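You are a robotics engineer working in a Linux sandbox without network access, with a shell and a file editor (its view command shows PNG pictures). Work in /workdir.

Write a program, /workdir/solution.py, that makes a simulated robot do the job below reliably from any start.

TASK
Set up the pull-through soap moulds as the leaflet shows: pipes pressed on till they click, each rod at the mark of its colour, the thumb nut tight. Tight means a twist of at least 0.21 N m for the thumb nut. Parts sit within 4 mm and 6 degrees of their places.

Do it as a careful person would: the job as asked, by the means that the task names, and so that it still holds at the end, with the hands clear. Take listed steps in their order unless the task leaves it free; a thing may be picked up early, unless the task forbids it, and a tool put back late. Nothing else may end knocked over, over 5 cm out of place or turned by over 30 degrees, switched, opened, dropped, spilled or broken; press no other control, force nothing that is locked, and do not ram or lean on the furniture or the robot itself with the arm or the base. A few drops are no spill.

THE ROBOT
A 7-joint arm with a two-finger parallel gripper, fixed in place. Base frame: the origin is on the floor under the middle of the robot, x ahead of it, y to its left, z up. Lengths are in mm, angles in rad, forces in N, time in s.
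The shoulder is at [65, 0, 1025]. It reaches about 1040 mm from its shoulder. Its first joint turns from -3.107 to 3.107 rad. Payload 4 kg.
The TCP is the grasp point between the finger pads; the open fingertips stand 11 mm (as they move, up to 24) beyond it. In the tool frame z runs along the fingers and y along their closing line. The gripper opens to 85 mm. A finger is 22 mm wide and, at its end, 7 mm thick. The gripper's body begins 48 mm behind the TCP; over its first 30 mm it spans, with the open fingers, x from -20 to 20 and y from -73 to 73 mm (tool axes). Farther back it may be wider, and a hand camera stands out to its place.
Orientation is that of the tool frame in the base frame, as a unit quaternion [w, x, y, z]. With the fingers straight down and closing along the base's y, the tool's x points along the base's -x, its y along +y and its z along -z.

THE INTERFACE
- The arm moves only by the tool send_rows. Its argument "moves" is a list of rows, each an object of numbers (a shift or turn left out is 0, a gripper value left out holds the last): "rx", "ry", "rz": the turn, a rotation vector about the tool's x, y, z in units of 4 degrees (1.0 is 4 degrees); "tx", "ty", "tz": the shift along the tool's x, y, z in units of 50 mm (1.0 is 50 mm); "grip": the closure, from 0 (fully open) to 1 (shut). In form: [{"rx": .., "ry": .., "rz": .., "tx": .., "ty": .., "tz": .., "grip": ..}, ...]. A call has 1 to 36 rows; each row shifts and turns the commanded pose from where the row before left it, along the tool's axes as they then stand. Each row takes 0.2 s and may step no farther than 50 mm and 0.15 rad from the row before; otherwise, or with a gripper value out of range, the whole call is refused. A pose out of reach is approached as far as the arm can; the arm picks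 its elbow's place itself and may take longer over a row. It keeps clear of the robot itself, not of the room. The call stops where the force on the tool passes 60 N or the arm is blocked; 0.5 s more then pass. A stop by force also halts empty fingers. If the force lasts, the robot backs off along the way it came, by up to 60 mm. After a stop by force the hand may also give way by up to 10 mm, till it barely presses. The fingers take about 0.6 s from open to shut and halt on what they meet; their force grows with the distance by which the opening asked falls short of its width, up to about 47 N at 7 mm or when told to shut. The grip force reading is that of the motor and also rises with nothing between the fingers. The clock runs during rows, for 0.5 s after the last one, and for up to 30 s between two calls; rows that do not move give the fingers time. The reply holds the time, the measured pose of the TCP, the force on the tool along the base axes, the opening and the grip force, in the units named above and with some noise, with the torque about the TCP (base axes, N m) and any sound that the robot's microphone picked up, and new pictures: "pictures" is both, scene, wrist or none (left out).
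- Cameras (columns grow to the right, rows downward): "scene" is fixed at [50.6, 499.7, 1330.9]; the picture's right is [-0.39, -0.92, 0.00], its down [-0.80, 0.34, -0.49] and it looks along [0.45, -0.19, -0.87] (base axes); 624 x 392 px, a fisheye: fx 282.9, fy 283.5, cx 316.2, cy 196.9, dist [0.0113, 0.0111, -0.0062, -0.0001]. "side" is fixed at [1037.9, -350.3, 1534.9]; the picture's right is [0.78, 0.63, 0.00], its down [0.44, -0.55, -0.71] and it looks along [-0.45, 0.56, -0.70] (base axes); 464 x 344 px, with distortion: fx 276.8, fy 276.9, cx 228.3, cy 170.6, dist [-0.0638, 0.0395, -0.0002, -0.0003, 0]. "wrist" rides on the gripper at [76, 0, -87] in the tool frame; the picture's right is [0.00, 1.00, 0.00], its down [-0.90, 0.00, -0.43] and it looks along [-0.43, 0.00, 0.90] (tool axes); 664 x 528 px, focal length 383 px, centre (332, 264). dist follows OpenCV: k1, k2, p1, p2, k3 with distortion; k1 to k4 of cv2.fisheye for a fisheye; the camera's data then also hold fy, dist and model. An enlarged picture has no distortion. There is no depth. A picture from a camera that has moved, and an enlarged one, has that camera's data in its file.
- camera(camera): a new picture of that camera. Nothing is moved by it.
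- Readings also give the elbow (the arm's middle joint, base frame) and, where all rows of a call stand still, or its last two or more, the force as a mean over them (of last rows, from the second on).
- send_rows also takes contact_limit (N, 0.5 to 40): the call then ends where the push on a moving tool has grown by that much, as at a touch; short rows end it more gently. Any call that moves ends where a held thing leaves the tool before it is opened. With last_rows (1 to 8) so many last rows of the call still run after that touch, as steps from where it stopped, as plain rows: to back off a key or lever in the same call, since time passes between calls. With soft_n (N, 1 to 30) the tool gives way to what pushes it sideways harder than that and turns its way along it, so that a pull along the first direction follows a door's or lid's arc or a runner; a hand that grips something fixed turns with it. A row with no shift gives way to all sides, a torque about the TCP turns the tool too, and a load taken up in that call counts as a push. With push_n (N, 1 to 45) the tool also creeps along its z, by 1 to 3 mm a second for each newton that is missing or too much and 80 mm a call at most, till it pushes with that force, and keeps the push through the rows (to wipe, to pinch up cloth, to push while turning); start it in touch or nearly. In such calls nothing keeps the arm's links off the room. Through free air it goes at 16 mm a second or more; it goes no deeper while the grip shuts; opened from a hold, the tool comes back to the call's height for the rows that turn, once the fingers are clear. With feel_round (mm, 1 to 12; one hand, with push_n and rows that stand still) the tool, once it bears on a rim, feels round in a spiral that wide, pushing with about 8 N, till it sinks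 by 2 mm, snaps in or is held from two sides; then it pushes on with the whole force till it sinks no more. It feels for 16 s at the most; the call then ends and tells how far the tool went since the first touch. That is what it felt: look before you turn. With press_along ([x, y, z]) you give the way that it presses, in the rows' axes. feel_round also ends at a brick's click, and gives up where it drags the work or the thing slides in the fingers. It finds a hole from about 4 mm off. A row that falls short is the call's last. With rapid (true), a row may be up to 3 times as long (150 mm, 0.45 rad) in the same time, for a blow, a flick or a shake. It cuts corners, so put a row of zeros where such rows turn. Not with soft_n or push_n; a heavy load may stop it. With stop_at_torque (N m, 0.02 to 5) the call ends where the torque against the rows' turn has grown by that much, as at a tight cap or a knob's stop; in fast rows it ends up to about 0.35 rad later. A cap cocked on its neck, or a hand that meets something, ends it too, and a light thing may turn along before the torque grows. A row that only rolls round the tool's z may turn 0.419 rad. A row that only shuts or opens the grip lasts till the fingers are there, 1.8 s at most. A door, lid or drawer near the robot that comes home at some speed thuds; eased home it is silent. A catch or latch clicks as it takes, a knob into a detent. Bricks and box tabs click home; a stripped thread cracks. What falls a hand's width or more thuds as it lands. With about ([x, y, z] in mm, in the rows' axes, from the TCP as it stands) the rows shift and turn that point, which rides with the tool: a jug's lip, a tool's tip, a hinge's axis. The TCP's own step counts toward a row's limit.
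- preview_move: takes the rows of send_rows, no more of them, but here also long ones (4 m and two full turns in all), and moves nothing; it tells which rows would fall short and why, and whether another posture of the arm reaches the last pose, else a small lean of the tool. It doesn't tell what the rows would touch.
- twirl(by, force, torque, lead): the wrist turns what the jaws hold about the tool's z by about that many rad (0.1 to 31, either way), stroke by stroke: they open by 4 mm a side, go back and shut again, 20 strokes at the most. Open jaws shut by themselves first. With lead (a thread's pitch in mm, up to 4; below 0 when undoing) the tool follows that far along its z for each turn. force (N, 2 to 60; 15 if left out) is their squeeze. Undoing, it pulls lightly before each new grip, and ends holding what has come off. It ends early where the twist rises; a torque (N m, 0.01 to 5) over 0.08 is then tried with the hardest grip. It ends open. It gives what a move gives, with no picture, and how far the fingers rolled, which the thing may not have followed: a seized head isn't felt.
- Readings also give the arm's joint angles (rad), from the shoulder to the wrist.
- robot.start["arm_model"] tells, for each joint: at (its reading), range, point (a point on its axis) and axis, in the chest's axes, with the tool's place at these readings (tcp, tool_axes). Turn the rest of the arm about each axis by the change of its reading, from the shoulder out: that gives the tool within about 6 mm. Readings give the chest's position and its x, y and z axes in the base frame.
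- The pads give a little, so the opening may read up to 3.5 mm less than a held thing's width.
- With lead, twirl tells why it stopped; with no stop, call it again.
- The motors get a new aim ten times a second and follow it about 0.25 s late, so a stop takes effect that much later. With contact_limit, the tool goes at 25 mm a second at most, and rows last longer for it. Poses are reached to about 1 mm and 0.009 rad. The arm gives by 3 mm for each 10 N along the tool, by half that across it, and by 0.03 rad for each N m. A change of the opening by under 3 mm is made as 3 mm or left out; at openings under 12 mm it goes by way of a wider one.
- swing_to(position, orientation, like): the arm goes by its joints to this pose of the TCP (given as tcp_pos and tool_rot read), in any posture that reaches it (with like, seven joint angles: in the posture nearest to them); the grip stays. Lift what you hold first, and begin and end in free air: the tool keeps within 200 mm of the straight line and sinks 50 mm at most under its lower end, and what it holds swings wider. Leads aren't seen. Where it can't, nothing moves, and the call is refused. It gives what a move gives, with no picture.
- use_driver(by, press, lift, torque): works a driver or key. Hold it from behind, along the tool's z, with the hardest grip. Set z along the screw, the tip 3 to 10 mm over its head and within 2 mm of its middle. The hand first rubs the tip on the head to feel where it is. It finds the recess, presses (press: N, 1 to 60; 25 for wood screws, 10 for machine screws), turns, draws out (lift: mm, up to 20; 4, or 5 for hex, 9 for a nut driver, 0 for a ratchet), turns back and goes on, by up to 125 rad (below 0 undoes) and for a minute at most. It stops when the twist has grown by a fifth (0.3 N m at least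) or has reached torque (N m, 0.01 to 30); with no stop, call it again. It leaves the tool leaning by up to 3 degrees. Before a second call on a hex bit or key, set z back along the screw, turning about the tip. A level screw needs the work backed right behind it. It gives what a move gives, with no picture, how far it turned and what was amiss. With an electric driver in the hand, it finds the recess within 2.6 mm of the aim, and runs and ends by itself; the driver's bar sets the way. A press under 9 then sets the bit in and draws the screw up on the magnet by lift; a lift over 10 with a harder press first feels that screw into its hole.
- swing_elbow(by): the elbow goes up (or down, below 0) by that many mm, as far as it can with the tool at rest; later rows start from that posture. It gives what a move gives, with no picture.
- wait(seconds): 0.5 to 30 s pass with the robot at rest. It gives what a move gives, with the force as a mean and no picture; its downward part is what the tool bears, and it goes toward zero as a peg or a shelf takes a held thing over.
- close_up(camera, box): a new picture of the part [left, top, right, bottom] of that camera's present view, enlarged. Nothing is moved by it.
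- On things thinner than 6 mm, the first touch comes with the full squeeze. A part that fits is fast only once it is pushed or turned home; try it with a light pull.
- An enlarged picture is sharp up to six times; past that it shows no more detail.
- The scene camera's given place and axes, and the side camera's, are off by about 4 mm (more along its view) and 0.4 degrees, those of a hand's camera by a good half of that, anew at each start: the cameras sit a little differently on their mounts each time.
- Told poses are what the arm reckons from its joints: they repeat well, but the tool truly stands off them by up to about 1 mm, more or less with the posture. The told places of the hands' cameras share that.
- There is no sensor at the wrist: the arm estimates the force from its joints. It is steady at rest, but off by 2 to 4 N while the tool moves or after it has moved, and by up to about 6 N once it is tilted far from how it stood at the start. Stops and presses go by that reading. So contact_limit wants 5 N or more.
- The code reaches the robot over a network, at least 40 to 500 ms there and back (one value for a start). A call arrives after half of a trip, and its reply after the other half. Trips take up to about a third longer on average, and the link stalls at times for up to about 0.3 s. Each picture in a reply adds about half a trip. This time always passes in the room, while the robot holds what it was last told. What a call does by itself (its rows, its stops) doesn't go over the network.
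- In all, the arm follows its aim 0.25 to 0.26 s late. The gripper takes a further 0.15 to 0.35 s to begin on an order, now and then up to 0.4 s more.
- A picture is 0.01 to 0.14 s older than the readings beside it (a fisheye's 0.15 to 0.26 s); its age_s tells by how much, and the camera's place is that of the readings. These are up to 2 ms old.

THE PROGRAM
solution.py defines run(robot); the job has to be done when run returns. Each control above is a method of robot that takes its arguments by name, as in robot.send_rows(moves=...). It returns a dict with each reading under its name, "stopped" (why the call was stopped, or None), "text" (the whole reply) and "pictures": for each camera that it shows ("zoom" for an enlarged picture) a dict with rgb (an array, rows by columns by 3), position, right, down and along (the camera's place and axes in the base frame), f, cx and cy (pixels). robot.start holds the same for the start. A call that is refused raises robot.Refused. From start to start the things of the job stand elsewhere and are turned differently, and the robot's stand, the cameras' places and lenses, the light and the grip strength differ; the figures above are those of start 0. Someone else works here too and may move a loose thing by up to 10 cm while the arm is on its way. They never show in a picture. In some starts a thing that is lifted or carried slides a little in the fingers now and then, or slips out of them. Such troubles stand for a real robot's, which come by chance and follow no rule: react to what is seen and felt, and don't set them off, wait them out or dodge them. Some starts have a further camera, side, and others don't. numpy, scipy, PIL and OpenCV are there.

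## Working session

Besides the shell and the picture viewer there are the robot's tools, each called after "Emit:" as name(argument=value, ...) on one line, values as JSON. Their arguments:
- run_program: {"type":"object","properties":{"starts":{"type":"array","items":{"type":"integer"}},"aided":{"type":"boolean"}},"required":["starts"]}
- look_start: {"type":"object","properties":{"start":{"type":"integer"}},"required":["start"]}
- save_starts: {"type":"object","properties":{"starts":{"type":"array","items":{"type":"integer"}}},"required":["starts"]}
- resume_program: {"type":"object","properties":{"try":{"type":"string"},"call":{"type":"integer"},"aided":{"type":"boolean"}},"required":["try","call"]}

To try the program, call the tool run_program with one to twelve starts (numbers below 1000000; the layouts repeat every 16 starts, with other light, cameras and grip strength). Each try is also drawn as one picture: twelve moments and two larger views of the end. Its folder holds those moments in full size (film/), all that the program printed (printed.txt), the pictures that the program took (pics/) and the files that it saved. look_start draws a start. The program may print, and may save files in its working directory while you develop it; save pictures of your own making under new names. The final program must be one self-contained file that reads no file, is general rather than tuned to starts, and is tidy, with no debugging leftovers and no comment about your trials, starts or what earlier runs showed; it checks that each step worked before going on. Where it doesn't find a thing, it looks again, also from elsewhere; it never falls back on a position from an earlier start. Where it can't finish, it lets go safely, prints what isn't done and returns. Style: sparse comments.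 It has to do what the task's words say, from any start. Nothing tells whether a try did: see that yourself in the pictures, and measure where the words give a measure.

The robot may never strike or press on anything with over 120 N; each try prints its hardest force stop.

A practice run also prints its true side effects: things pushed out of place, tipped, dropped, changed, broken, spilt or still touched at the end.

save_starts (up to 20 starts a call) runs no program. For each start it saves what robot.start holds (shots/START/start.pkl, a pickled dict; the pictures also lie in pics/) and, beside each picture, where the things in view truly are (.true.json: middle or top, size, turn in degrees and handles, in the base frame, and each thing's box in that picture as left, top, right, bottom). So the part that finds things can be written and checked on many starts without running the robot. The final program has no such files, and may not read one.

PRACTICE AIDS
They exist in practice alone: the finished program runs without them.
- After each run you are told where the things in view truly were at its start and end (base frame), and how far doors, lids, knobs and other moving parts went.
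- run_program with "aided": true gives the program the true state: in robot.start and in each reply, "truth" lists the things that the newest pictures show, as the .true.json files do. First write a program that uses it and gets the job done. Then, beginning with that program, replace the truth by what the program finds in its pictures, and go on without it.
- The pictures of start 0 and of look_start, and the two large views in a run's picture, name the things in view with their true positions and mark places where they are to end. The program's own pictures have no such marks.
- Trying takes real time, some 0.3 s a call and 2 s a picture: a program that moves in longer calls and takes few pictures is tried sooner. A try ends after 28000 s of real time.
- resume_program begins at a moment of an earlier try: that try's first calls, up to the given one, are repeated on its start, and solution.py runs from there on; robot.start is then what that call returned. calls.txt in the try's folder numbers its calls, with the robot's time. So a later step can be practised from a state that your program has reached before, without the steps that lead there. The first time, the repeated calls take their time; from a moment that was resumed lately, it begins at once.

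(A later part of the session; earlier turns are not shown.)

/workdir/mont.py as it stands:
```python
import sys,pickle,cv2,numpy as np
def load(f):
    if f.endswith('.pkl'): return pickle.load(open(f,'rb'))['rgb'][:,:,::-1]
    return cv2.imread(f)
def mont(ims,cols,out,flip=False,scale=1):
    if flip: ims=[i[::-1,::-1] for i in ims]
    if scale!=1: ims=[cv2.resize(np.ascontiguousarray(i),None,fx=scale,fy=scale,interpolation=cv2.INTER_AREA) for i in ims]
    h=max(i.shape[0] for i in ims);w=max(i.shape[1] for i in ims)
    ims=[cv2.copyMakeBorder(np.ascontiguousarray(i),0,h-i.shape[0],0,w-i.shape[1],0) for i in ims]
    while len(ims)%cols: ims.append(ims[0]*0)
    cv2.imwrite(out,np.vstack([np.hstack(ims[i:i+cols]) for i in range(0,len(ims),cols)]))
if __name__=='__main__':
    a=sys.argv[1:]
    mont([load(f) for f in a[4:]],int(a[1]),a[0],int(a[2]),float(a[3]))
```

Emit:
run_program(starts=[17,18,19,20,21,22,23,24], aided=true)

```text
start 17: the program ran to its end; ended at 96 s after 49 calls; force stops 0; side effects: none; picture: runs/011_start17/film.png
truly, at the start (base frame, mm): column stand middle [490.0, 79.0, 832.0], turned -98.0 degrees; pipe bung middle [442.0, 557.0, 755.0], turned -86.0 degrees; pipe bung middle [322.0, 195.0, 755.0], turned 173.0 degrees; pipe bung middle [398.0, 288.0, 763.0], turned 79.0 degrees; pink pull rod middle [481.0, -228.0, 822.0], turned 36.0 degrees; green pull rod middle [443.0, 0.0, 770.0], turned -31.0 degrees; brown pull rod middle [520.0, -296.0, 822.0], turned -89.0 degrees; three-armed yoke middle [355.0, -218.0, 764.0], turned -79.0 degrees; clear pipe middle [313.0, 494.0, 772.0], turned 159.0 degrees; clear pipe middle [396.0, 425.0, 808.0], turned -90.0 degrees; clear pipe middle [597.0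, 483.0, 768.0], turned -154.0 degrees; thumb nut middle [333.0, -362.0, 753.0], turned -80.0 degrees; pipe board middle [396.0, 375.0, 744.0], turned -90.0 degrees
truly, at the end (base frame, mm): column stand middle [490.0, 79.0, 832.0], turned -98.0 degrees; pipe bung middle [442.0, 557.0, 755.0], turned -86.0 degrees; pipe bung middle [322.0, 195.0, 755.0], turned 173.0 degrees; pipe bung middle [398.0, 288.0, 763.0], turned 79.0 degrees; pink pull rod middle [481.0, -228.0, 822.0], turned 36.0 degrees; green pull rod middle [443.0, 0.0, 770.0], turned -31.0 degrees; brown pull rod middle [520.0, -296.0, 822.0], turned -89.0 degrees; three-armed yoke middle [355.0, -218.0, 764.0], turned -79.0 degrees; clear pipe middle [313.0, 494.0, 772.0], turned 159.0 degrees; clear pipe middle [396.0, 425.0, 808.0], turned -90.0 degrees; clear pipe middle [597.0, 483.0, 768.0], turned -154.0 degrees; thumb nut middle [333.0, -362.0, 753.0], turned -80.0 degrees; pull rod board middle [398.0, -226.0, 749.0], turned -79.0 degrees; face cloth middle [690.0, -439.0, 747.0], its own corners [[679.0, -490.0, 748.0], [846.0, -577.0, 764.0], [604.0, -415.0, 748.0], [567.0, -280.0, 743.0]], 61% lying open

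start 18: the program ran to its end; ended at 81 s after 47 calls; force stops 0; side effects: none; picture: runs/011_start18/film.png
truly, at the start (base frame, mm): column stand middle [546.0, 70.0, 832.0], turned -90.0 degrees; pipe bung middle [542.0, 228.0, 755.0], turned 28.0 degrees; pipe bung middle [432.0, 547.0, 755.0], turned -146.0 degrees; pipe bung middle [337.0, 175.0, 755.0], turned 57.0 degrees; pink pull rod middle [700.0, -212.0, 755.0], turned -47.0 degrees; green pull rod middle [539.0, -82.0, 814.0], turned -83.0 degrees; brown pull rod middle [539.0, -319.0, 822.0], turned -92.0 degrees; three-armed yoke middle [401.0, -225.0, 764.0], turned -92.0 degrees; clear pipe middle [319.0, 409.0, 776.0], turned -40.0 degrees; clear pipe middle [446.0, 425.0, 808.0], turned -90.0 degrees; clear pipe middle [572.0, 331.0, 776.0], turned 132.0 degrees; thumb nut middle [490.0, -415.0, 750.0], turned 175.0 degrees; pull rod board middle [441.0, -241.0, 749.0], turned -92.0 degrees
truly, at the end (base frame, mm): column stand middle [546.0, 70.0, 832.0], turned -90.0 degrees; pipe bung middle [542.0, 228.0, 755.0], turned 28.0 degrees; pipe bung middle [432.0, 547.0, 755.0], turned -146.0 degrees; pipe bung middle [337.0, 175.0, 755.0], turned 57.0 degrees; pink pull rod middle [700.0, -212.0, 755.0], turned -47.0 degrees; green pull rod middle [539.0, -82.0, 814.0], turned -83.0 degrees; brown pull rod middle [539.0, -319.0, 822.0], turned -92.0 degrees; three-armed yoke middle [401.0, -225.0, 764.0], turned -92.0 degrees; clear pipe middle [319.0, 409.0, 776.0], turned -40.0 degrees; clear pipe middle [446.0, 425.0, 808.0], turned -90.0 degrees; clear pipe middle [572.0, 331.0, 776.0], turned 132.0 degrees; thumb nut middle [490.0, -415.0, 750.0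], turned 175.0 degrees; pull rod board middle [441.0, -241.0, 749.0], turned -92.0 degrees; face cloth middle [740.0, -439.0, 747.0], its own corners [[729.0, -490.0, 748.0], [896.0, -577.0, 764.0], [654.0, -415.0, 748.0], [617.0, -280.0, 743.0]], 61% lying open
found no way for the arm [ 211.  445. 1150.]
no survey 63

start 19: the program ran to its end; ended at 107 s after 45 calls; force stops 0; side effects: none; picture: runs/011_start19/film.png
truly, at the start (base frame, mm): column stand middle [407.0, 455.0, 832.0], turned -68.0 degrees; pipe bung middle [201.0, 394.0, 755.0], turned -126.0 degrees; pipe bung middle [292.0, 650.0, 760.0], turned 20.0 degrees; pipe bung middle [198.0, 835.0, 755.0], turned -103.0 degrees; pink pull rod middle [687.0, 251.0, 822.0], turned 175.0 degrees; green pull rod middle [613.0, 301.0, 822.0], turned -124.0 degrees; brown pull rod middle [711.0, 159.0, 822.0], turned -74.0 degrees; three-armed yoke middle [561.0, 146.0, 764.0], turned -49.0 degrees; clear pipe middle [50.0, 486.0, 776.0], turned 50.0 degrees; clear pipe middle [97.0, 635.0, 808.0], turned -49.0 degrees; clear pipe middle [166.0, 696.0, 808.0], turned -49.0 degrees; thumb nut middle [636.0, 92.0, 758.0], turned -49.0 degrees; pull rod board middle [602.0, 162.0, 749.0], turned -49.0 degrees; pull-through mould leaflet middle [646.0, 629.0, 873.0], turned -49.0 degrees
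truly, at the end (base frame, mm): column stand middle [407.0, 455.0, 832.0], turned -68.0 degrees; pipe bung middle [201.0, 394.0, 755.0], turned -126.0 degrees; pipe bung middle [292.0, 650.0, 760.0], turned 20.0 degrees; pipe bung middle [198.0, 835.0, 755.0], turned -103.0 degrees; pink pull rod middle [687.0, 251.0, 822.0], turned 175.0 degrees; green pull rod middle [613.0, 301.0, 822.0], turned -124.0 degrees; brown pull rod middle [711.0, 159.0, 822.0], turned -74.0 degrees; three-armed yoke middle [561.0, 146.0, 764.0], turned -49.0 degrees; clear pipe middle [50.0, 486.0, 776.0], turned 50.0 degrees; clear pipe middle [97.0, 635.0, 808.0], turned -49.0 degrees; clear pipe middle [166.0, 696.0, 808.0], turned -49.0 degrees; thumb nut middle [636.0, 92.0, 758.0], turned -49.0 degrees; pull rod board middle [602.0, 162.0, 749.0], turned -49.0 degrees; face cloth middle [939.0, 248.0, 747.0], its own corners [[968.0, 204.0, 748.0], [1148.0, 261.0, 764.0], [862.0, 204.0, 748.0], [740.0, 274.0, 743.0]], 61% lying open
no survey 63
found no way for the arm [  22.  468. 1150.]
no survey 42

start 20: the program ran to its end; ended at 92 s after 49 calls; force stops 0; side effects: none; picture: runs/011_start20/film.png
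truly, at the start (base frame, mm): column stand middle [496.0, -33.0, 832.0], turned -86.0 degrees; pipe bung middle [277.0, -27.0, 755.0], turned 24.0 degrees; pipe bung middle [350.0, 159.0, 755.0], turned -123.0 degrees; pipe bung middle [504.0, 138.0, 755.0], turned 66.0 degrees; pink pull rod middle [496.0, -354.0, 822.0], turned -85.0 degrees; green pull rod middle [485.0, -128.0, 769.0], turned 5.0 degrees; brown pull rod middle [515.0, -441.0, 822.0], turned -123.0 degrees; three-armed yoke middle [355.0, -351.0, 764.0], turned -85.0 degrees; clear pipe middle [282.0, 345.0, 776.0], turned 88.0 degrees; clear pipe middle [410.0, 338.0, 808.0], turned -97.0 degrees; clear pipe middle [511.0, 312.0, 776.0], turned 103.0 degrees; thumb nut middle [421.0, -508.0, 750.0], turned 116.0 degrees; pull-through mould leaflet middle [754.0, -57.0, 873.0], turned -94.0 degrees; pipe board middle [404.0, 288.0, 744.0], turned -97.0 degrees; pull rod board middle [397.0, -363.0, 749.0], turned -85.0 degrees
truly, at the end (base frame, mm): column stand middle [496.0, -33.0, 832.0], turned -86.0 degrees; pipe bung middle [277.0, -27.0, 755.0], turned 24.0 degrees; pipe bung middle [350.0, 159.0, 755.0], turned -123.0 degrees; pipe bung middle [504.0, 138.0, 755.0], turned 66.0 degrees; pink pull rod middle [496.0, -354.0, 822.0], turned -85.0 degrees; green pull rod middle [485.0, -128.0, 769.0], turned 5.0 degrees; brown pull rod middle [515.0, -441.0, 822.0], turned -123.0 degrees; three-armed yoke middle [355.0, -351.0, 764.0], turned -85.0 degrees; clear pipe middle [282.0, 345.0, 776.0], turned 88.0 degrees; clear pipe middle [410.0, 338.0, 808.0], turned -97.0 degrees; clear pipe middle [511.0, 312.0, 776.0], turned 103.0 degrees; thumb nut middle [421.0, -508.0, 750.0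], turned 116.0 degrees; pull rod board middle [397.0, -363.0, 749.0], turned -85.0 degrees; face cloth middle [690.0, -539.0, 747.0], its own corners [[679.0, -590.0, 748.0], [846.0, -677.0, 764.0], [604.0, -515.0, 748.0], [567.0, -380.0, 743.0]], 61% lying open

start 21: the program ran to its end; ended at 79 s after 45 calls; force stops 0; side effects: none; picture: runs/011_start21/film.png
truly, at the start (base frame, mm): column stand middle [435.0, 446.0, 832.0], turned -47.0 degrees; pipe bung middle [364.0, 278.0, 755.0], turned 76.0 degrees; pipe bung middle [71.0, 595.0, 763.0], turned -45.0 degrees; pipe bung middle [13.0, 519.0, 755.0], turned -70.0 degrees; pink pull rod middle [678.0, 187.0, 822.0], turned 116.0 degrees; green pull rod middle [540.0, 395.0, 770.0], turned 44.0 degrees; brown pull rod middle [834.0, 74.0, 755.0], turned -134.0 degrees; three-armed yoke middle [561.0, 135.0, 764.0], turned -49.0 degrees; clear pipe middle [193.0, 450.0, 768.0], turned -27.0 degrees; clear pipe middle [121.0, 651.0, 808.0], turned -45.0 degrees; clear pipe middle [186.0, 716.0, 808.0], turned -45.0 degrees; thumb nut middle [669.0, 72.0, 758.0], turned 153.0 degrees; pipe board middle [156.0, 616.0, 744.0], turned -45.0 degrees
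truly, at the end (base frame, mm): column stand middle [435.0, 446.0, 832.0], turned -47.0 degrees; pipe bung middle [364.0, 278.0, 755.0], turned 76.0 degrees; pipe bung middle [71.0, 595.0, 763.0], turned -45.0 degrees; pipe bung middle [13.0, 519.0, 755.0], turned -70.0 degrees; pink pull rod middle [678.0, 187.0, 822.0], turned 116.0 degrees; green pull rod middle [540.0, 395.0, 770.0], turned 44.0 degrees; brown pull rod middle [834.0, 74.0, 755.0], turned -134.0 degrees; three-armed yoke middle [561.0, 135.0, 764.0], turned -49.0 degrees; clear pipe middle [193.0, 450.0, 768.0], turned -27.0 degrees; clear pipe middle [121.0, 651.0, 808.0], turned -45.0 degrees; clear pipe middle [186.0, 716.0, 808.0], turned -45.0 degrees; thumb nut middle [669.0, 72.0, 758.0], turned 153.0 degrees; pull rod board middle [602.0, 150.0, 749.0], turned -49.0 degrees; face cloth middle [939.0, 248.0, 747.0], its own corners [[967.0, 204.0, 748.0], [1148.0, 261.0, 764.0], [862.0, 204.0, 748.0], [740.0, 274.0, 743.0]], 61% lying open
no survey 63
found no way for the arm [  44.  470. 1150.]
no survey 42

start 22: the program ran to its end; ended at 84 s after 45 calls; force stops 0; side effects: none; picture: runs/011_start22/film.png
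truly, at the start (base frame, mm): column stand middle [393.0, 472.0, 832.0], turned 133.0 degrees; pipe bung middle [-50.0, 751.0, 755.0], turned 54.0 degrees; pipe bung middle [322.0, 305.0, 755.0], turned -40.0 degrees; pipe bung middle [353.0, 668.0, 755.0], turned 142.0 degrees; pink pull rod middle [638.0, 293.0, 822.0], turned -180.0 degrees; green pull rod middle [510.0, 367.0, 814.0], turned 135.0 degrees; brown pull rod middle [703.0, 253.0, 822.0], turned -124.0 degrees; three-armed yoke middle [513.0, 202.0, 764.0], turned -45.0 degrees; clear pipe middle [60.0, 569.0, 776.0], turned 99.0 degrees; clear pipe middle [86.0, 687.0, 808.0], turned -45.0 degrees; clear pipe middle [163.0, 842.0, 768.0], turned -125.0 degrees; thumb nut middle [658.0, 145.0, 750.0], turned -154.0 degrees; pull rod board middle [552.0, 220.0, 749.0], turned -45.0 degrees
truly, at the end (base frame, mm): column stand middle [393.0, 472.0, 832.0], turned 133.0 degrees; pipe bung middle [-50.0, 751.0, 755.0], turned 54.0 degrees; pipe bung middle [322.0, 305.0, 755.0], turned -40.0 degrees; pipe bung middle [353.0, 668.0, 755.0], turned 142.0 degrees; pink pull rod middle [638.0, 293.0, 822.0], turned -180.0 degrees; green pull rod middle [510.0, 367.0, 814.0], turned 135.0 degrees; brown pull rod middle [703.0, 253.0, 822.0], turned -124.0 degrees; three-armed yoke middle [513.0, 202.0, 764.0], turned -45.0 degrees; clear pipe middle [60.0, 569.0, 776.0], turned 99.0 degrees; clear pipe middle [86.0, 687.0, 808.0], turned -45.0 degrees; clear pipe middle [163.0, 842.0, 768.0], turned -125.0 degrees; thumb nut middle [658.0, 145.0, 750.0], turned -154.0 degrees; pull rod board middle [552.0, 220.0, 749.0], turned -45.0 degrees; face cloth middle [904.0, 283.0, 747.0], its own corners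 [[932.0, 240.0, 748.0], [1113.0, 296.0, 764.0], [827.0, 239.0, 748.0], [705.0, 309.0, 743.0]], 61% lying open
no survey 63
found no way for the arm [   4.  467. 1150.]
no survey 42

start 23: the program ran to its end; ended at 88 s after 50 calls; force stops 0; side effects: none; picture: runs/011_start23/film.png
truly, at the start (base frame, mm): column stand middle [548.0, 0.0, 832.0], turned -149.0 degrees; pipe bung middle [350.0, 122.0, 755.0], turned -21.0 degrees; pipe bung middle [568.0, 471.0, 755.0], turned -108.0 degrees; pipe bung middle [430.0, 472.0, 755.0], turned -33.0 degrees; pink pull rod middle [574.0, -352.0, 822.0], turned 27.0 degrees; green pull rod middle [575.0, -235.0, 822.0], turned -82.0 degrees; brown pull rod middle [587.0, -539.0, 755.0], turned -137.0 degrees; three-armed yoke middle [443.0, -314.0, 764.0], turned -82.0 degrees; clear pipe middle [452.0, 214.0, 776.0], turned -156.0 degrees; clear pipe middle [496.0, 325.0, 808.0], turned -90.0 degrees; clear pipe middle [627.0, 371.0, 776.0], turned -105.0 degrees; thumb nut middle [383.0, -444.0, 758.0], turned -3.0 degrees; pull rod board middle [486.0, -323.0, 749.0], turned -82.0 degrees; pull-through mould leaflet middle [863.0, -20.0, 873.0], turned -105.0 degrees
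truly, at the end (base frame, mm): column stand middle [548.0, 0.0, 832.0], turned -149.0 degrees; pipe bung middle [350.0, 122.0, 755.0], turned -21.0 degrees; pipe bung middle [568.0, 471.0, 755.0], turned -108.0 degrees; pipe bung middle [430.0, 472.0, 755.0], turned -33.0 degrees; pink pull rod middle [574.0, -352.0, 822.0], turned 27.0 degrees; green pull rod middle [575.0, -235.0, 822.0], turned -82.0 degrees; brown pull rod middle [587.0, -539.0, 755.0], turned -137.0 degrees; three-armed yoke middle [443.0, -314.0, 764.0], turned -82.0 degrees; clear pipe middle [452.0, 214.0, 776.0], turned -156.0 degrees; clear pipe middle [496.0, 325.0, 808.0], turned -90.0 degrees; clear pipe middle [627.0, 371.0, 776.0], turned -105.0 degrees; thumb nut middle [383.0, -444.0, 758.0], turned -3.0 degrees; pull rod board middle [486.0, -323.0, 749.0], turned -82.0 degrees

start 24: the program ran to its end; ended at 85 s after 49 calls; force stops 0; side effects: none; picture: runs/011_start24/film.png
truly, at the start (base frame, mm): column stand middle [530.0, -106.0, 832.0], turned -7.0 degrees; pipe bung middle [441.0, 157.0, 763.0], turned 36.0 degrees; pipe bung middle [529.0, 385.0, 755.0], turned -50.0 degrees; pipe bung middle [310.0, -11.0, 755.0], turned -146.0 degrees; pink pull rod middle [579.0, -394.0, 822.0], turned -114.0 degrees; green pull rod middle [549.0, -305.0, 822.0], turned -91.0 degrees; brown pull rod middle [538.0, -471.0, 822.0], turned -79.0 degrees; three-armed yoke middle [407.0, -363.0, 764.0], turned -91.0 degrees; clear pipe middle [374.0, 357.0, 774.0], turned 28.0 degrees; clear pipe middle [437.0, 287.0, 808.0], turned -94.0 degrees; clear pipe middle [559.0, 172.0, 776.0], turned 37.0 degrees; thumb nut middle [398.0, -508.0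, 753.0], turned -173.0 degrees; pipe board middle [434.0, 237.0, 744.0], turned -94.0 degrees
truly, at the end (base frame, mm): column stand middle [530.0, -106.0, 832.0], turned -7.0 degrees; pipe bung middle [441.0, 157.0, 763.0], turned 36.0 degrees; pipe bung middle [529.0, 385.0, 755.0], turned -50.0 degrees; pipe bung middle [310.0, -11.0, 755.0], turned -146.0 degrees; pink pull rod middle [579.0, -394.0, 822.0], turned -114.0 degrees; green pull rod middle [549.0, -305.0, 822.0], turned -91.0 degrees; brown pull rod middle [538.0, -471.0, 822.0], turned -79.0 degrees; three-armed yoke middle [407.0, -363.0, 764.0], turned -91.0 degrees; clear pipe middle [374.0, 357.0, 774.0], turned 28.0 degrees; clear pipe middle [437.0, 287.0, 808.0], turned -94.0 degrees; clear pipe middle [559.0, 172.0, 776.0], turned 37.0 degrees; thumb nut middle [398.0, -508.0, 753.0], turned -173.0 degrees; pull rod board middle [448.0, -378.0, 749.0], turned -91.0 degrees; face cloth middle [740.0, -589.0, 747.0], its own corners [[729.0, -640.0, 748.0], [896.0, -727.0, 764.0], [654.0, -565.0, 748.0], [617.0, -430.0, 743.0]], 61% lying open
```

Emit:
run_program(starts=[25,26,27,28,29,30,31], aided=true)

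```text
start 25: the program ran to its end; ended at 94 s after 49 calls; force stops 0; side effects: none; picture: runs/012_start25/film.png
truly, at the start (base frame, mm): column stand middle [525.0, 17.0, 832.0], turned 111.0 degrees; pipe bung middle [320.0, 78.0, 755.0], turned 142.0 degrees; pipe bung middle [314.0, -37.0, 755.0], turned 147.0 degrees; pipe bung middle [598.0, 450.0, 755.0], turned 29.0 degrees; pink pull rod middle [677.0, -331.0, 814.0], turned -80.0 degrees; green pull rod middle [545.0, -106.0, 770.0], turned -7.0 degrees; brown pull rod middle [543.0, -538.0, 755.0], turned 143.0 degrees; three-armed yoke middle [396.0, -310.0, 764.0], turned -90.0 degrees; clear pipe middle [277.0, 357.0, 768.0], turned 80.0 degrees; clear pipe middle [408.0, 326.0, 776.0], turned -154.0 degrees; clear pipe middle [545.0, 234.0, 776.0], turned 178.0 degrees; thumb nut middle [417.0, -400.0, 758.0], turned -90.0 degrees; pipe board middle [446.0, 275.0, 744.0], turned -90.0 degrees
truly, at the end (base frame, mm): column stand middle [525.0, 17.0, 832.0], turned 111.0 degrees; pipe bung middle [320.0, 78.0, 755.0], turned 142.0 degrees; pipe bung middle [314.0, -37.0, 755.0], turned 147.0 degrees; pipe bung middle [598.0, 450.0, 755.0], turned 29.0 degrees; pink pull rod middle [677.0, -331.0, 814.0], turned -80.0 degrees; green pull rod middle [545.0, -106.0, 770.0], turned -7.0 degrees; brown pull rod middle [543.0, -538.0, 755.0], turned 143.0 degrees; three-armed yoke middle [396.0, -310.0, 764.0], turned -90.0 degrees; clear pipe middle [277.0, 357.0, 768.0], turned 80.0 degrees; clear pipe middle [408.0, 326.0, 776.0], turned -154.0 degrees; clear pipe middle [545.0, 234.0, 776.0], turned 178.0 degrees; thumb nut middle [417.0, -400.0, 758.0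], turned -90.0 degrees; pull rod board middle [437.0, -325.0, 749.0], turned -90.0 degrees; face cloth middle [740.0, -539.0, 747.0], its own corners [[729.0, -590.0, 748.0], [896.0, -677.0, 764.0], [654.0, -515.0, 748.0], [617.0, -380.0, 743.0]], 61% lying open

start 26: the program ran to its end; ended at 90 s after 47 calls; force stops 0; side effects: none; picture: runs/012_start26/film.png
truly, at the start (base frame, mm): column stand middle [445.0, 360.0, 832.0], turned -140.0 degrees; pipe bung middle [306.0, 210.0, 755.0], turned 38.0 degrees; pipe bung middle [-29.0, 587.0, 755.0], turned 150.0 degrees; pipe bung middle [15.0, 666.0, 755.0], turned -30.0 degrees; pink pull rod middle [769.0, 285.0, 814.0], turned 34.0 degrees; green pull rod middle [585.0, 240.0, 822.0], turned 170.0 degrees; brown pull rod middle [742.0, 118.0, 822.0], turned -130.0 degrees; three-armed yoke middle [552.0, 83.0, 764.0], turned -43.0 degrees; clear pipe middle [180.0, 389.0, 773.0], turned 16.0 degrees; clear pipe middle [121.0, 581.0, 808.0], turned -45.0 degrees; clear pipe middle [202.0, 570.0, 775.0], turned -140.0 degrees; thumb nut middle [690.0, 5.0, 750.0], turned 65.0 degrees; pipe board middle [156.0, 545.0, 744.0], turned -45.0 degrees
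truly, at the end (base frame, mm): column stand middle [445.0, 360.0, 832.0], turned -140.0 degrees; pipe bung middle [306.0, 210.0, 755.0], turned 38.0 degrees; pipe bung middle [-29.0, 587.0, 755.0], turned 150.0 degrees; pipe bung middle [15.0, 666.0, 755.0], turned -30.0 degrees; pink pull rod middle [769.0, 285.0, 814.0], turned 34.0 degrees; green pull rod middle [585.0, 240.0, 822.0], turned 170.0 degrees; brown pull rod middle [742.0, 118.0, 822.0], turned -130.0 degrees; three-armed yoke middle [552.0, 83.0, 764.0], turned -43.0 degrees; clear pipe middle [180.0, 389.0, 773.0], turned 16.0 degrees; clear pipe middle [121.0, 581.0, 808.0], turned -45.0 degrees; clear pipe middle [202.0, 570.0, 775.0], turned -140.0 degrees; thumb nut middle [690.0, 5.0, 750.0], turned 65.0 degrees; pull rod board middle [591.0, 102.0, 749.0], turned -43.0 degrees; face cloth middle [939.0, 178.0, 747.0], its own corners [[967.0, 134.0, 748.0], [1148.0, 190.0, 764.0], [862.0, 134.0, 748.0], [740.0, 203.0, 743.0]], 61% lying open
no survey 63

start 27: the program ran to its end; ended at 95 s after 47 calls; force stops 0; side effects: none; picture: runs/012_start27/film.png
truly, at the start (base frame, mm): column stand middle [410.0, 371.0, 832.0], turned 34.0 degrees; pipe bung middle [321.0, 215.0, 755.0], turned 134.0 degrees; pipe bung middle [177.0, 331.0, 755.0], turned -96.0 degrees; pipe bung middle [192.0, 611.0, 763.0], turned 115.0 degrees; pink pull rod middle [753.0, 359.0, 814.0], turned 4.0 degrees; green pull rod middle [480.0, 313.0, 770.0], turned -128.0 degrees; brown pull rod middle [797.0, 17.0, 755.0], turned -143.0 degrees; three-armed yoke middle [531.0, 94.0, 764.0], turned -46.0 degrees; clear pipe middle [100.0, 459.0, 776.0], turned -57.0 degrees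; clear pipe middle [111.0, 571.0, 808.0], turned -47.0 degrees; clear pipe middle [131.0, 684.0, 773.0], turned 39.0 degrees; thumb nut middle [642.0, -50.0, 750.0], turned 158.0 degrees; pull rod board middle [570.0, 111.0, 749.0], turned -46.0 degrees
truly, at the end (base frame, mm): column stand middle [410.0, 371.0, 832.0], turned 34.0 degrees; pipe bung middle [321.0, 215.0, 755.0], turned 134.0 degrees; pipe bung middle [177.0, 331.0, 755.0], turned -96.0 degrees; pipe bung middle [192.0, 611.0, 763.0], turned 115.0 degrees; pink pull rod middle [753.0, 359.0, 814.0], turned 4.0 degrees; green pull rod middle [480.0, 313.0, 770.0], turned -128.0 degrees; brown pull rod middle [797.0, 17.0, 755.0], turned -143.0 degrees; three-armed yoke middle [531.0, 94.0, 764.0], turned -46.0 degrees; clear pipe middle [100.0, 459.0, 776.0], turned -57.0 degrees; clear pipe middle [111.0, 571.0, 808.0], turned -47.0 degrees; clear pipe middle [131.0, 684.0, 773.0], turned 39.0 degrees; thumb nut middle [642.0, -50.0, 750.0], turned 158.0 degrees; pull rod board middle [570.0, 111.0, 749.0], turned -46.0 degrees; face cloth middle [939.0, 177.0, 747.0], its own corners [[968.0, 133.0, 748.0], [1148.0, 190.0, 764.0], [862.0, 133.0, 748.0], [740.0, 203.0, 743.0]], 61% lying open
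no survey 63

start 28: the program ran to its end; ended at 100 s after 47 calls; force stops 0; side effects: none; picture: runs/012_start28/film.png
truly, at the start (base frame, mm): column stand middle [505.0, 320.0, 832.0], turned -153.0 degrees; pipe bung middle [374.0, 139.0, 755.0], turned -94.0 degrees; pipe bung middle [263.0, 286.0, 755.0], turned -155.0 degrees; pipe bung middle [430.0, 543.0, 755.0], turned 91.0 degrees; pink pull rod middle [712.0, 132.0, 822.0], turned -42.0 degrees; green pull rod middle [639.0, 172.0, 822.0], turned -174.0 degrees; brown pull rod middle [796.0, 93.0, 822.0], turned 143.0 degrees; three-armed yoke middle [607.0, 38.0, 764.0], turned -42.0 degrees; clear pipe middle [28.0, 556.0, 768.0], turned -36.0 degrees; clear pipe middle [192.0, 510.0, 808.0], turned -45.0 degrees; clear pipe middle [291.0, 573.0, 776.0], turned -68.0 degrees; thumb nut middle [768.0, -26.0, 750.0], turned 138.0 degrees; pull rod board middle [645.0, 58.0, 749.0], turned -42.0 degrees
truly, at the end (base frame, mm): column stand middle [505.0, 320.0, 832.0], turned -153.0 degrees; pipe bung middle [374.0, 139.0, 755.0], turned -94.0 degrees; pipe bung middle [263.0, 286.0, 755.0], turned -155.0 degrees; pipe bung middle [430.0, 543.0, 755.0], turned 91.0 degrees; pink pull rod middle [712.0, 132.0, 822.0], turned -42.0 degrees; green pull rod middle [639.0, 172.0, 822.0], turned -174.0 degrees; brown pull rod middle [796.0, 93.0, 822.0], turned 143.0 degrees; three-armed yoke middle [607.0, 38.0, 764.0], turned -42.0 degrees; clear pipe middle [28.0, 556.0, 768.0], turned -36.0 degrees; clear pipe middle [192.0, 510.0, 808.0], turned -45.0 degrees; clear pipe middle [291.0, 573.0, 776.0], turned -68.0 degrees; thumb nut middle [768.0, -26.0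, 750.0], turned 138.0 degrees; pull rod board middle [645.0, 58.0, 749.0], turned -42.0 degrees; face cloth middle [1010.0, 107.0, 747.0], its own corners [[1038.0, 63.0, 748.0], [1219.0, 119.0, 764.0], [933.0, 63.0, 748.0], [811.0, 132.0, 743.0]], 61% lying open
found no way for the arm [ -11.  465. 1150.]
no survey 63

start 29: the program ran to its end; ended at 101 s after 47 calls; force stops 0; side effects: none; picture: runs/012_start29/film.png
truly, at the start (base frame, mm): column stand middle [454.0, 16.0, 832.0], turned -167.0 degrees; pipe bung middle [371.0, 197.0, 759.0], turned 92.0 degrees; pipe bung middle [279.0, 486.0, 755.0], turned -108.0 degrees; pipe bung middle [273.0, 156.0, 755.0], turned -69.0 degrees; pink pull rod middle [476.0, -329.0, 822.0], turned 140.0 degrees; green pull rod middle [531.0, -152.0, 814.0], turned -93.0 degrees; brown pull rod middle [443.0, -446.0, 822.0], turned -4.0 degrees; three-armed yoke middle [346.0, -306.0, 764.0], turned -101.0 degrees; clear pipe middle [326.0, 280.0, 776.0], turned -169.0 degrees; clear pipe middle [396.0, 375.0, 808.0], turned -90.0 degrees; clear pipe middle [650.0, 355.0, 768.0], turned -150.0 degrees; thumb nut middle [350.0, -398.0, 758.0], turned -101.0 degrees; pipe board middle [396.0, 325.0, 744.0], turned -90.0 degrees
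truly, at the end (base frame, mm): column stand middle [454.0, 16.0, 832.0], turned -167.0 degrees; pipe bung middle [371.0, 197.0, 759.0], turned 92.0 degrees; pipe bung middle [279.0, 486.0, 755.0], turned -108.0 degrees; pipe bung middle [273.0, 156.0, 755.0], turned -69.0 degrees; pink pull rod middle [476.0, -329.0, 822.0], turned 140.0 degrees; green pull rod middle [531.0, -152.0, 814.0], turned -93.0 degrees; brown pull rod middle [443.0, -446.0, 822.0], turned -4.0 degrees; three-armed yoke middle [346.0, -306.0, 764.0], turned -101.0 degrees; clear pipe middle [326.0, 280.0, 776.0], turned -169.0 degrees; clear pipe middle [396.0, 375.0, 808.0], turned -90.0 degrees; clear pipe middle [650.0, 355.0, 768.0], turned -150.0 degrees; thumb nut middle [350.0, -398.0, 758.0], turned -101.0 degrees; pull rod board middle [384.0, -328.0, 749.0], turned -101.0 degrees; face cloth middle [690.0, -489.0, 747.0], its own corners [[679.0, -540.0, 748.0], [846.0, -627.0, 764.0], [604.0, -465.0, 748.0], [567.0, -330.0, 743.0]], 61% lying open
no cal 40 0

start 30: the program ran to its end; ended at 92 s after 48 calls; force stops 0; side effects: none; picture: runs/012_start30/film.png
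truly, at the start (base frame, mm): column stand middle [470.0, -96.0, 832.0], turned 10.0 degrees; pipe bung middle [243.0, 65.0, 759.0], turned 98.0 degrees; pipe bung middle [251.0, -41.0, 755.0], turned -97.0 degrees; pipe bung middle [499.0, 182.0, 763.0], turned 173.0 degrees; pink pull rod middle [491.0, -433.0, 822.0], turned -94.0 degrees; green pull rod middle [475.0, -328.0, 822.0], turned -173.0 degrees; brown pull rod middle [466.0, -654.0, 755.0], turned -173.0 degrees; three-armed yoke middle [351.0, -408.0, 764.0], turned -94.0 degrees; clear pipe middle [311.0, 258.0, 775.0], turned 125.0 degrees; clear pipe middle [403.0, 228.0, 808.0], turned -93.0 degrees; clear pipe middle [498.0, 265.0, 776.0], turned -135.0 degrees; thumb nut middle [303.0, -526.0, 758.0], turned 145.0 degrees; pull rod board middle [391.0, -426.0, 749.0], turned -94.0 degrees
truly, at the end (base frame, mm): column stand middle [470.0, -96.0, 832.0], turned 10.0 degrees; pipe bung middle [243.0, 65.0, 759.0], turned 98.0 degrees; pipe bung middle [251.0, -41.0, 755.0], turned -97.0 degrees; pipe bung middle [499.0, 182.0, 763.0], turned 173.0 degrees; pink pull rod middle [491.0, -433.0, 822.0], turned -94.0 degrees; green pull rod middle [475.0, -328.0, 822.0], turned -173.0 degrees; brown pull rod middle [466.0, -654.0, 755.0], turned -173.0 degrees; three-armed yoke middle [351.0, -408.0, 764.0], turned -94.0 degrees; clear pipe middle [311.0, 258.0, 775.0], turned 125.0 degrees; clear pipe middle [403.0, 228.0, 808.0], turned -93.0 degrees; clear pipe middle [498.0, 265.0, 776.0], turned -135.0 degrees; thumb nut middle [303.0, -526.0, 758.0], turned 145.0 degrees; pull rod board middle [391.0, -426.0, 749.0], turned -94.0 degrees
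no cal 40 0

start 31: the program ran to its end; ended at 87 s after 49 calls; force stops 0; side effects: none; picture: runs/012_start31/film.png
truly, at the start (base frame, mm): column stand middle [523.0, -93.0, 832.0], turned -114.0 degrees; pipe bung middle [301.0, -86.0, 755.0], turned -111.0 degrees; pipe bung middle [515.0, 104.0, 760.0], turned -45.0 degrees; pipe bung middle [330.0, 147.0, 761.0], turned -18.0 degrees; pink pull rod middle [642.0, -381.0, 814.0], turned 6.0 degrees; green pull rod middle [540.0, -297.0, 822.0], turned -145.0 degrees; brown pull rod middle [560.0, -472.0, 822.0], turned 137.0 degrees; three-armed yoke middle [406.0, -362.0, 764.0], turned -92.0 degrees; clear pipe middle [364.0, 263.0, 776.0], turned 3.0 degrees; clear pipe middle [447.0, 287.0, 808.0], turned -102.0 degrees; clear pipe middle [551.0, 275.0, 776.0], turned -33.0 degrees; thumb nut middle [360.0, -518.0, 750.0], turned 88.0 degrees; pull rod board middle [446.0, -378.0, 749.0], turned -92.0 degrees; pull-through mould leaflet middle [817.0, -120.0, 873.0], turned -80.0 degrees
truly, at the end (base frame, mm): column stand middle [523.0, -93.0, 832.0], turned -114.0 degrees; pipe bung middle [301.0, -86.0, 755.0], turned -111.0 degrees; pipe bung middle [515.0, 104.0, 760.0], turned -45.0 degrees; pipe bung middle [330.0, 147.0, 761.0], turned -18.0 degrees; pink pull rod middle [642.0, -381.0, 814.0], turned 6.0 degrees; green pull rod middle [540.0, -297.0, 822.0], turned -145.0 degrees; brown pull rod middle [560.0, -472.0, 822.0], turned 137.0 degrees; three-armed yoke middle [406.0, -362.0, 764.0], turned -92.0 degrees; clear pipe middle [364.0, 263.0, 776.0], turned 3.0 degrees; clear pipe middle [447.0, 287.0, 808.0], turned -102.0 degrees; clear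 pipe middle [551.0, 275.0, 776.0], turned -33.0 degrees; thumb nut middle [360.0, -518.0, 750.0], turned 88.0 degrees; pull rod board middle [446.0, -378.0, 749.0], turned -92.0 degrees
```

```bash
cd /workdir; mkdir -p data; for f in runs/01*/data.pkl; do s=${f#*start}; s=${s%/*}; cp $f data/$s.pkl; done; ls data
```

```text
16.pkl
17.pkl
18.pkl
19.pkl
20.pkl
21.pkl
22.pkl
23.pkl
24.pkl
25.pkl
26.pkl
27.pkl
28.pkl
29.pkl
30.pkl
31.pkl
```

```bash
cd /workdir; cat > c1.py <<'E'
import pickle,glob,numpy as np,cv2
from mont import mont
np.set_printoptions(precision=2,suppress=True,linewidth=170)
ims=[]
import collections
S=collections.defaultdict(list)
for s in range(16,32):
    D=pickle.load(open(f'data/{s}.pkl','rb'))
    sv=[v for v in D['views'] if v['tag']=='survey']
    ims.append(sv[len(sv)-5+(s%2)*3]['rgb'][:,:,::-1])
    W=[]
    for v in D['views']:
        L=np.log(cv2.GaussianBlur(v['rgb'],(0,0),1).astype(np.float32)+4);a=L[...,0]-L[...,1];b=L[...,1]-L[...,2]
        m=(a>.1)&(a<.45)&(b>.2)&(b<.8)&(L[...,1]>4);w=np.median(L[m],0) if m.sum()>1000 else W[-1];W.append(w)
        if v['tag']!='survey': continue
        Rm=np.c_[v['right'],v['down'],v['along']]
        def smp(n,P):
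            q=(np.array(P)-v['position'])@Rm;u=q[:2]/q[2]*v['f']+[v['cx'],v['cy']]
            if 30<u[0]<630 and 10<u[1]<300:
                c=L[int(u[1]),int(u[0])]-w;S[n].append([c[0]-c[1],c[1]-c[2],c.mean()])
        for t in D['truth']:
            c=np.array(t['centre']);n=t['name']
            if 'bung' in n: smp('bung',c+[0,0,15])
            elif 'pull rod'==n[-8:] and t['tilt']==0: smp(n,c+[0,0,55])
            elif 'nut' in n: smp('nut',c+[10,0,10])
            elif 'clear' in n: smp('pipe%d'%(t['tilt']>5),c)
            elif 'stand' in n:
                y=np.radians(t['yaw'])
                for k in range(3):
                    a=y+np.pi/2+k*2*np.pi/3;smp('mark%d'%k,[c[0]+98*np.cos(a),c[1]+98*np.sin(a),764]);a+=np.pi/3;smp('steel',[c[0]+80*np.cos(a),c[1]+80*np.sin(a),764])
            elif n=='pull rod board': y=np.radians(t['yaw']);smp('board',c+[20*np.cos(y)+40*np.sin(y),20*np.sin(y)-40*np.cos(y),0]);
            elif 'cloth' in n: smp('cloth',c)
            elif 'yoke' in n: smp('yoke',c+[0,0,6])
    W=np.array(W);print(s,np.exp(W[0]).round(),'a,b',(W[:,0]-W[:,1]).mean().round(2),(W[:,1]-W[:,2]).mean().round(2),'sd',(W[:,0]-W[:,1]).std().round(3),(W[:,1]-W[:,2]).std().round(3),'lum',np.exp(W[:,1]).min().round(),np.exp(W[:,1]).max().round())
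for n,x in sorted(S.items()):
    x=np.array(x);print(n,len(x),np.percentile(x,[10,50,90],axis=0).T.ravel())
mont(ims,4,'v/a.png',0,.6)
E
python3 c1.py
```

```text
16 [207. 167. 122.] a,b 0.23 0.3 sd 0.01 0.014 lum 108.0 167.0
17 [185. 146. 103.] a,b 0.25 0.35 sd 0.01 0.014 lum 103.0 152.0
18 [179. 143.  96.] a,b 0.24 0.38 sd 0.009 0.011 lum 102.0 143.0
19 [152. 128.  88.] a,b 0.18 0.37 sd 0.01 0.009 lum 97.0 137.0
20 [162. 126.  85.] a,b 0.25 0.38 sd 0.004 0.011 lum 120.0 150.0
21 [176. 149. 103.] a,b 0.17 0.38 sd 0.008 0.016 lum 106.0 151.0
22 [162. 128.  85.] a,b 0.25 0.4 sd 0.012 0.012 lum 89.0 138.0
23 [192. 162. 122.] a,b 0.18 0.29 sd 0.007 0.013 lum 116.0 167.0
24 [190. 154. 109.] a,b 0.22 0.33 sd 0.008 0.013 lum 128.0 176.0
25 [238. 174. 114.] a,b 0.31 0.43 sd 0.005 0.011 lum 128.0 174.0
26 [216. 179. 128.] a,b 0.19 0.33 sd 0.007 0.015 lum 123.0 182.0
27 [174. 147. 107.] a,b 0.17 0.31 sd 0.008 0.014 lum 126.0 166.0
28 [179. 149. 112.] a,b 0.19 0.28 sd 0.006 0.01 lum 121.0 162.0
29 [174. 142. 103.] a,b 0.21 0.32 sd 0.009 0.014 lum 105.0 146.0
30 [189. 149. 101.] a,b 0.24 0.39 sd 0.007 0.013 lum 109.0 160.0
31 [203. 158. 100.] a,b 0.25 0.45 sd 0.005 0.013 lum 128.0 172.0
board 39 [-0.35 -0.33 -0.32 -0.47 -0.46 -0.44 -0.33 -0.29 -0.23]
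brown pull rod 24 [ 0.14  0.19  0.22 -0.13 -0.05 -0.02 -1.   -0.95 -0.74]
bung 50 [-0.22 -0.2  -0.19 -0.34 -0.32 -0.3   0.44  0.48  0.53]
cloth 14 [ 0.01  0.03  0.04 -0.83 -0.81 -0.78 -0.18 -0.13 -0.08]
green pull rod 31 [-0.71 -0.66 -0.59  0.4   0.58  0.63 -0.68 -0.58 -0.34]
mark0 42 [ 0.38  0.45  0.51 -0.65 -0.61 -0.57  0.08  0.11  0.16]
mark1 34 [-0.64 -0.59 -0.52  0.16  0.3   0.41 -0.23 -0.17 -0.07]
mark2 27 [-0.03  0.02  0.07 -0.27 -0.24 -0.2  -0.5  -0.4  -0.28]
nut 45 [ 0.6   0.72  0.82 -0.3  -0.26 -0.18 -0.48 -0.4  -0.31]
pink pull rod 35 [ 0.5   0.61  0.63 -0.69 -0.67 -0.64 -0.24 -0.17 -0.04]
pipe0 34 [-0.37 -0.33 -0.31 -0.47 -0.44 -0.37 -0.38 -0.27 -0.11]
pipe1 58 [-0.35 -0.33 -0.29 -0.4  -0.38 -0.35  0.04  0.08  0.31]
steel 108 [-0.23 -0.21 -0.21 -0.38 -0.36 -0.33  0.19  0.38  0.52]
yoke 32 [-0.23 -0.21 -0.2  -0.37 -0.35 -0.35 -0.7  -0.6  -0.5 ]
```

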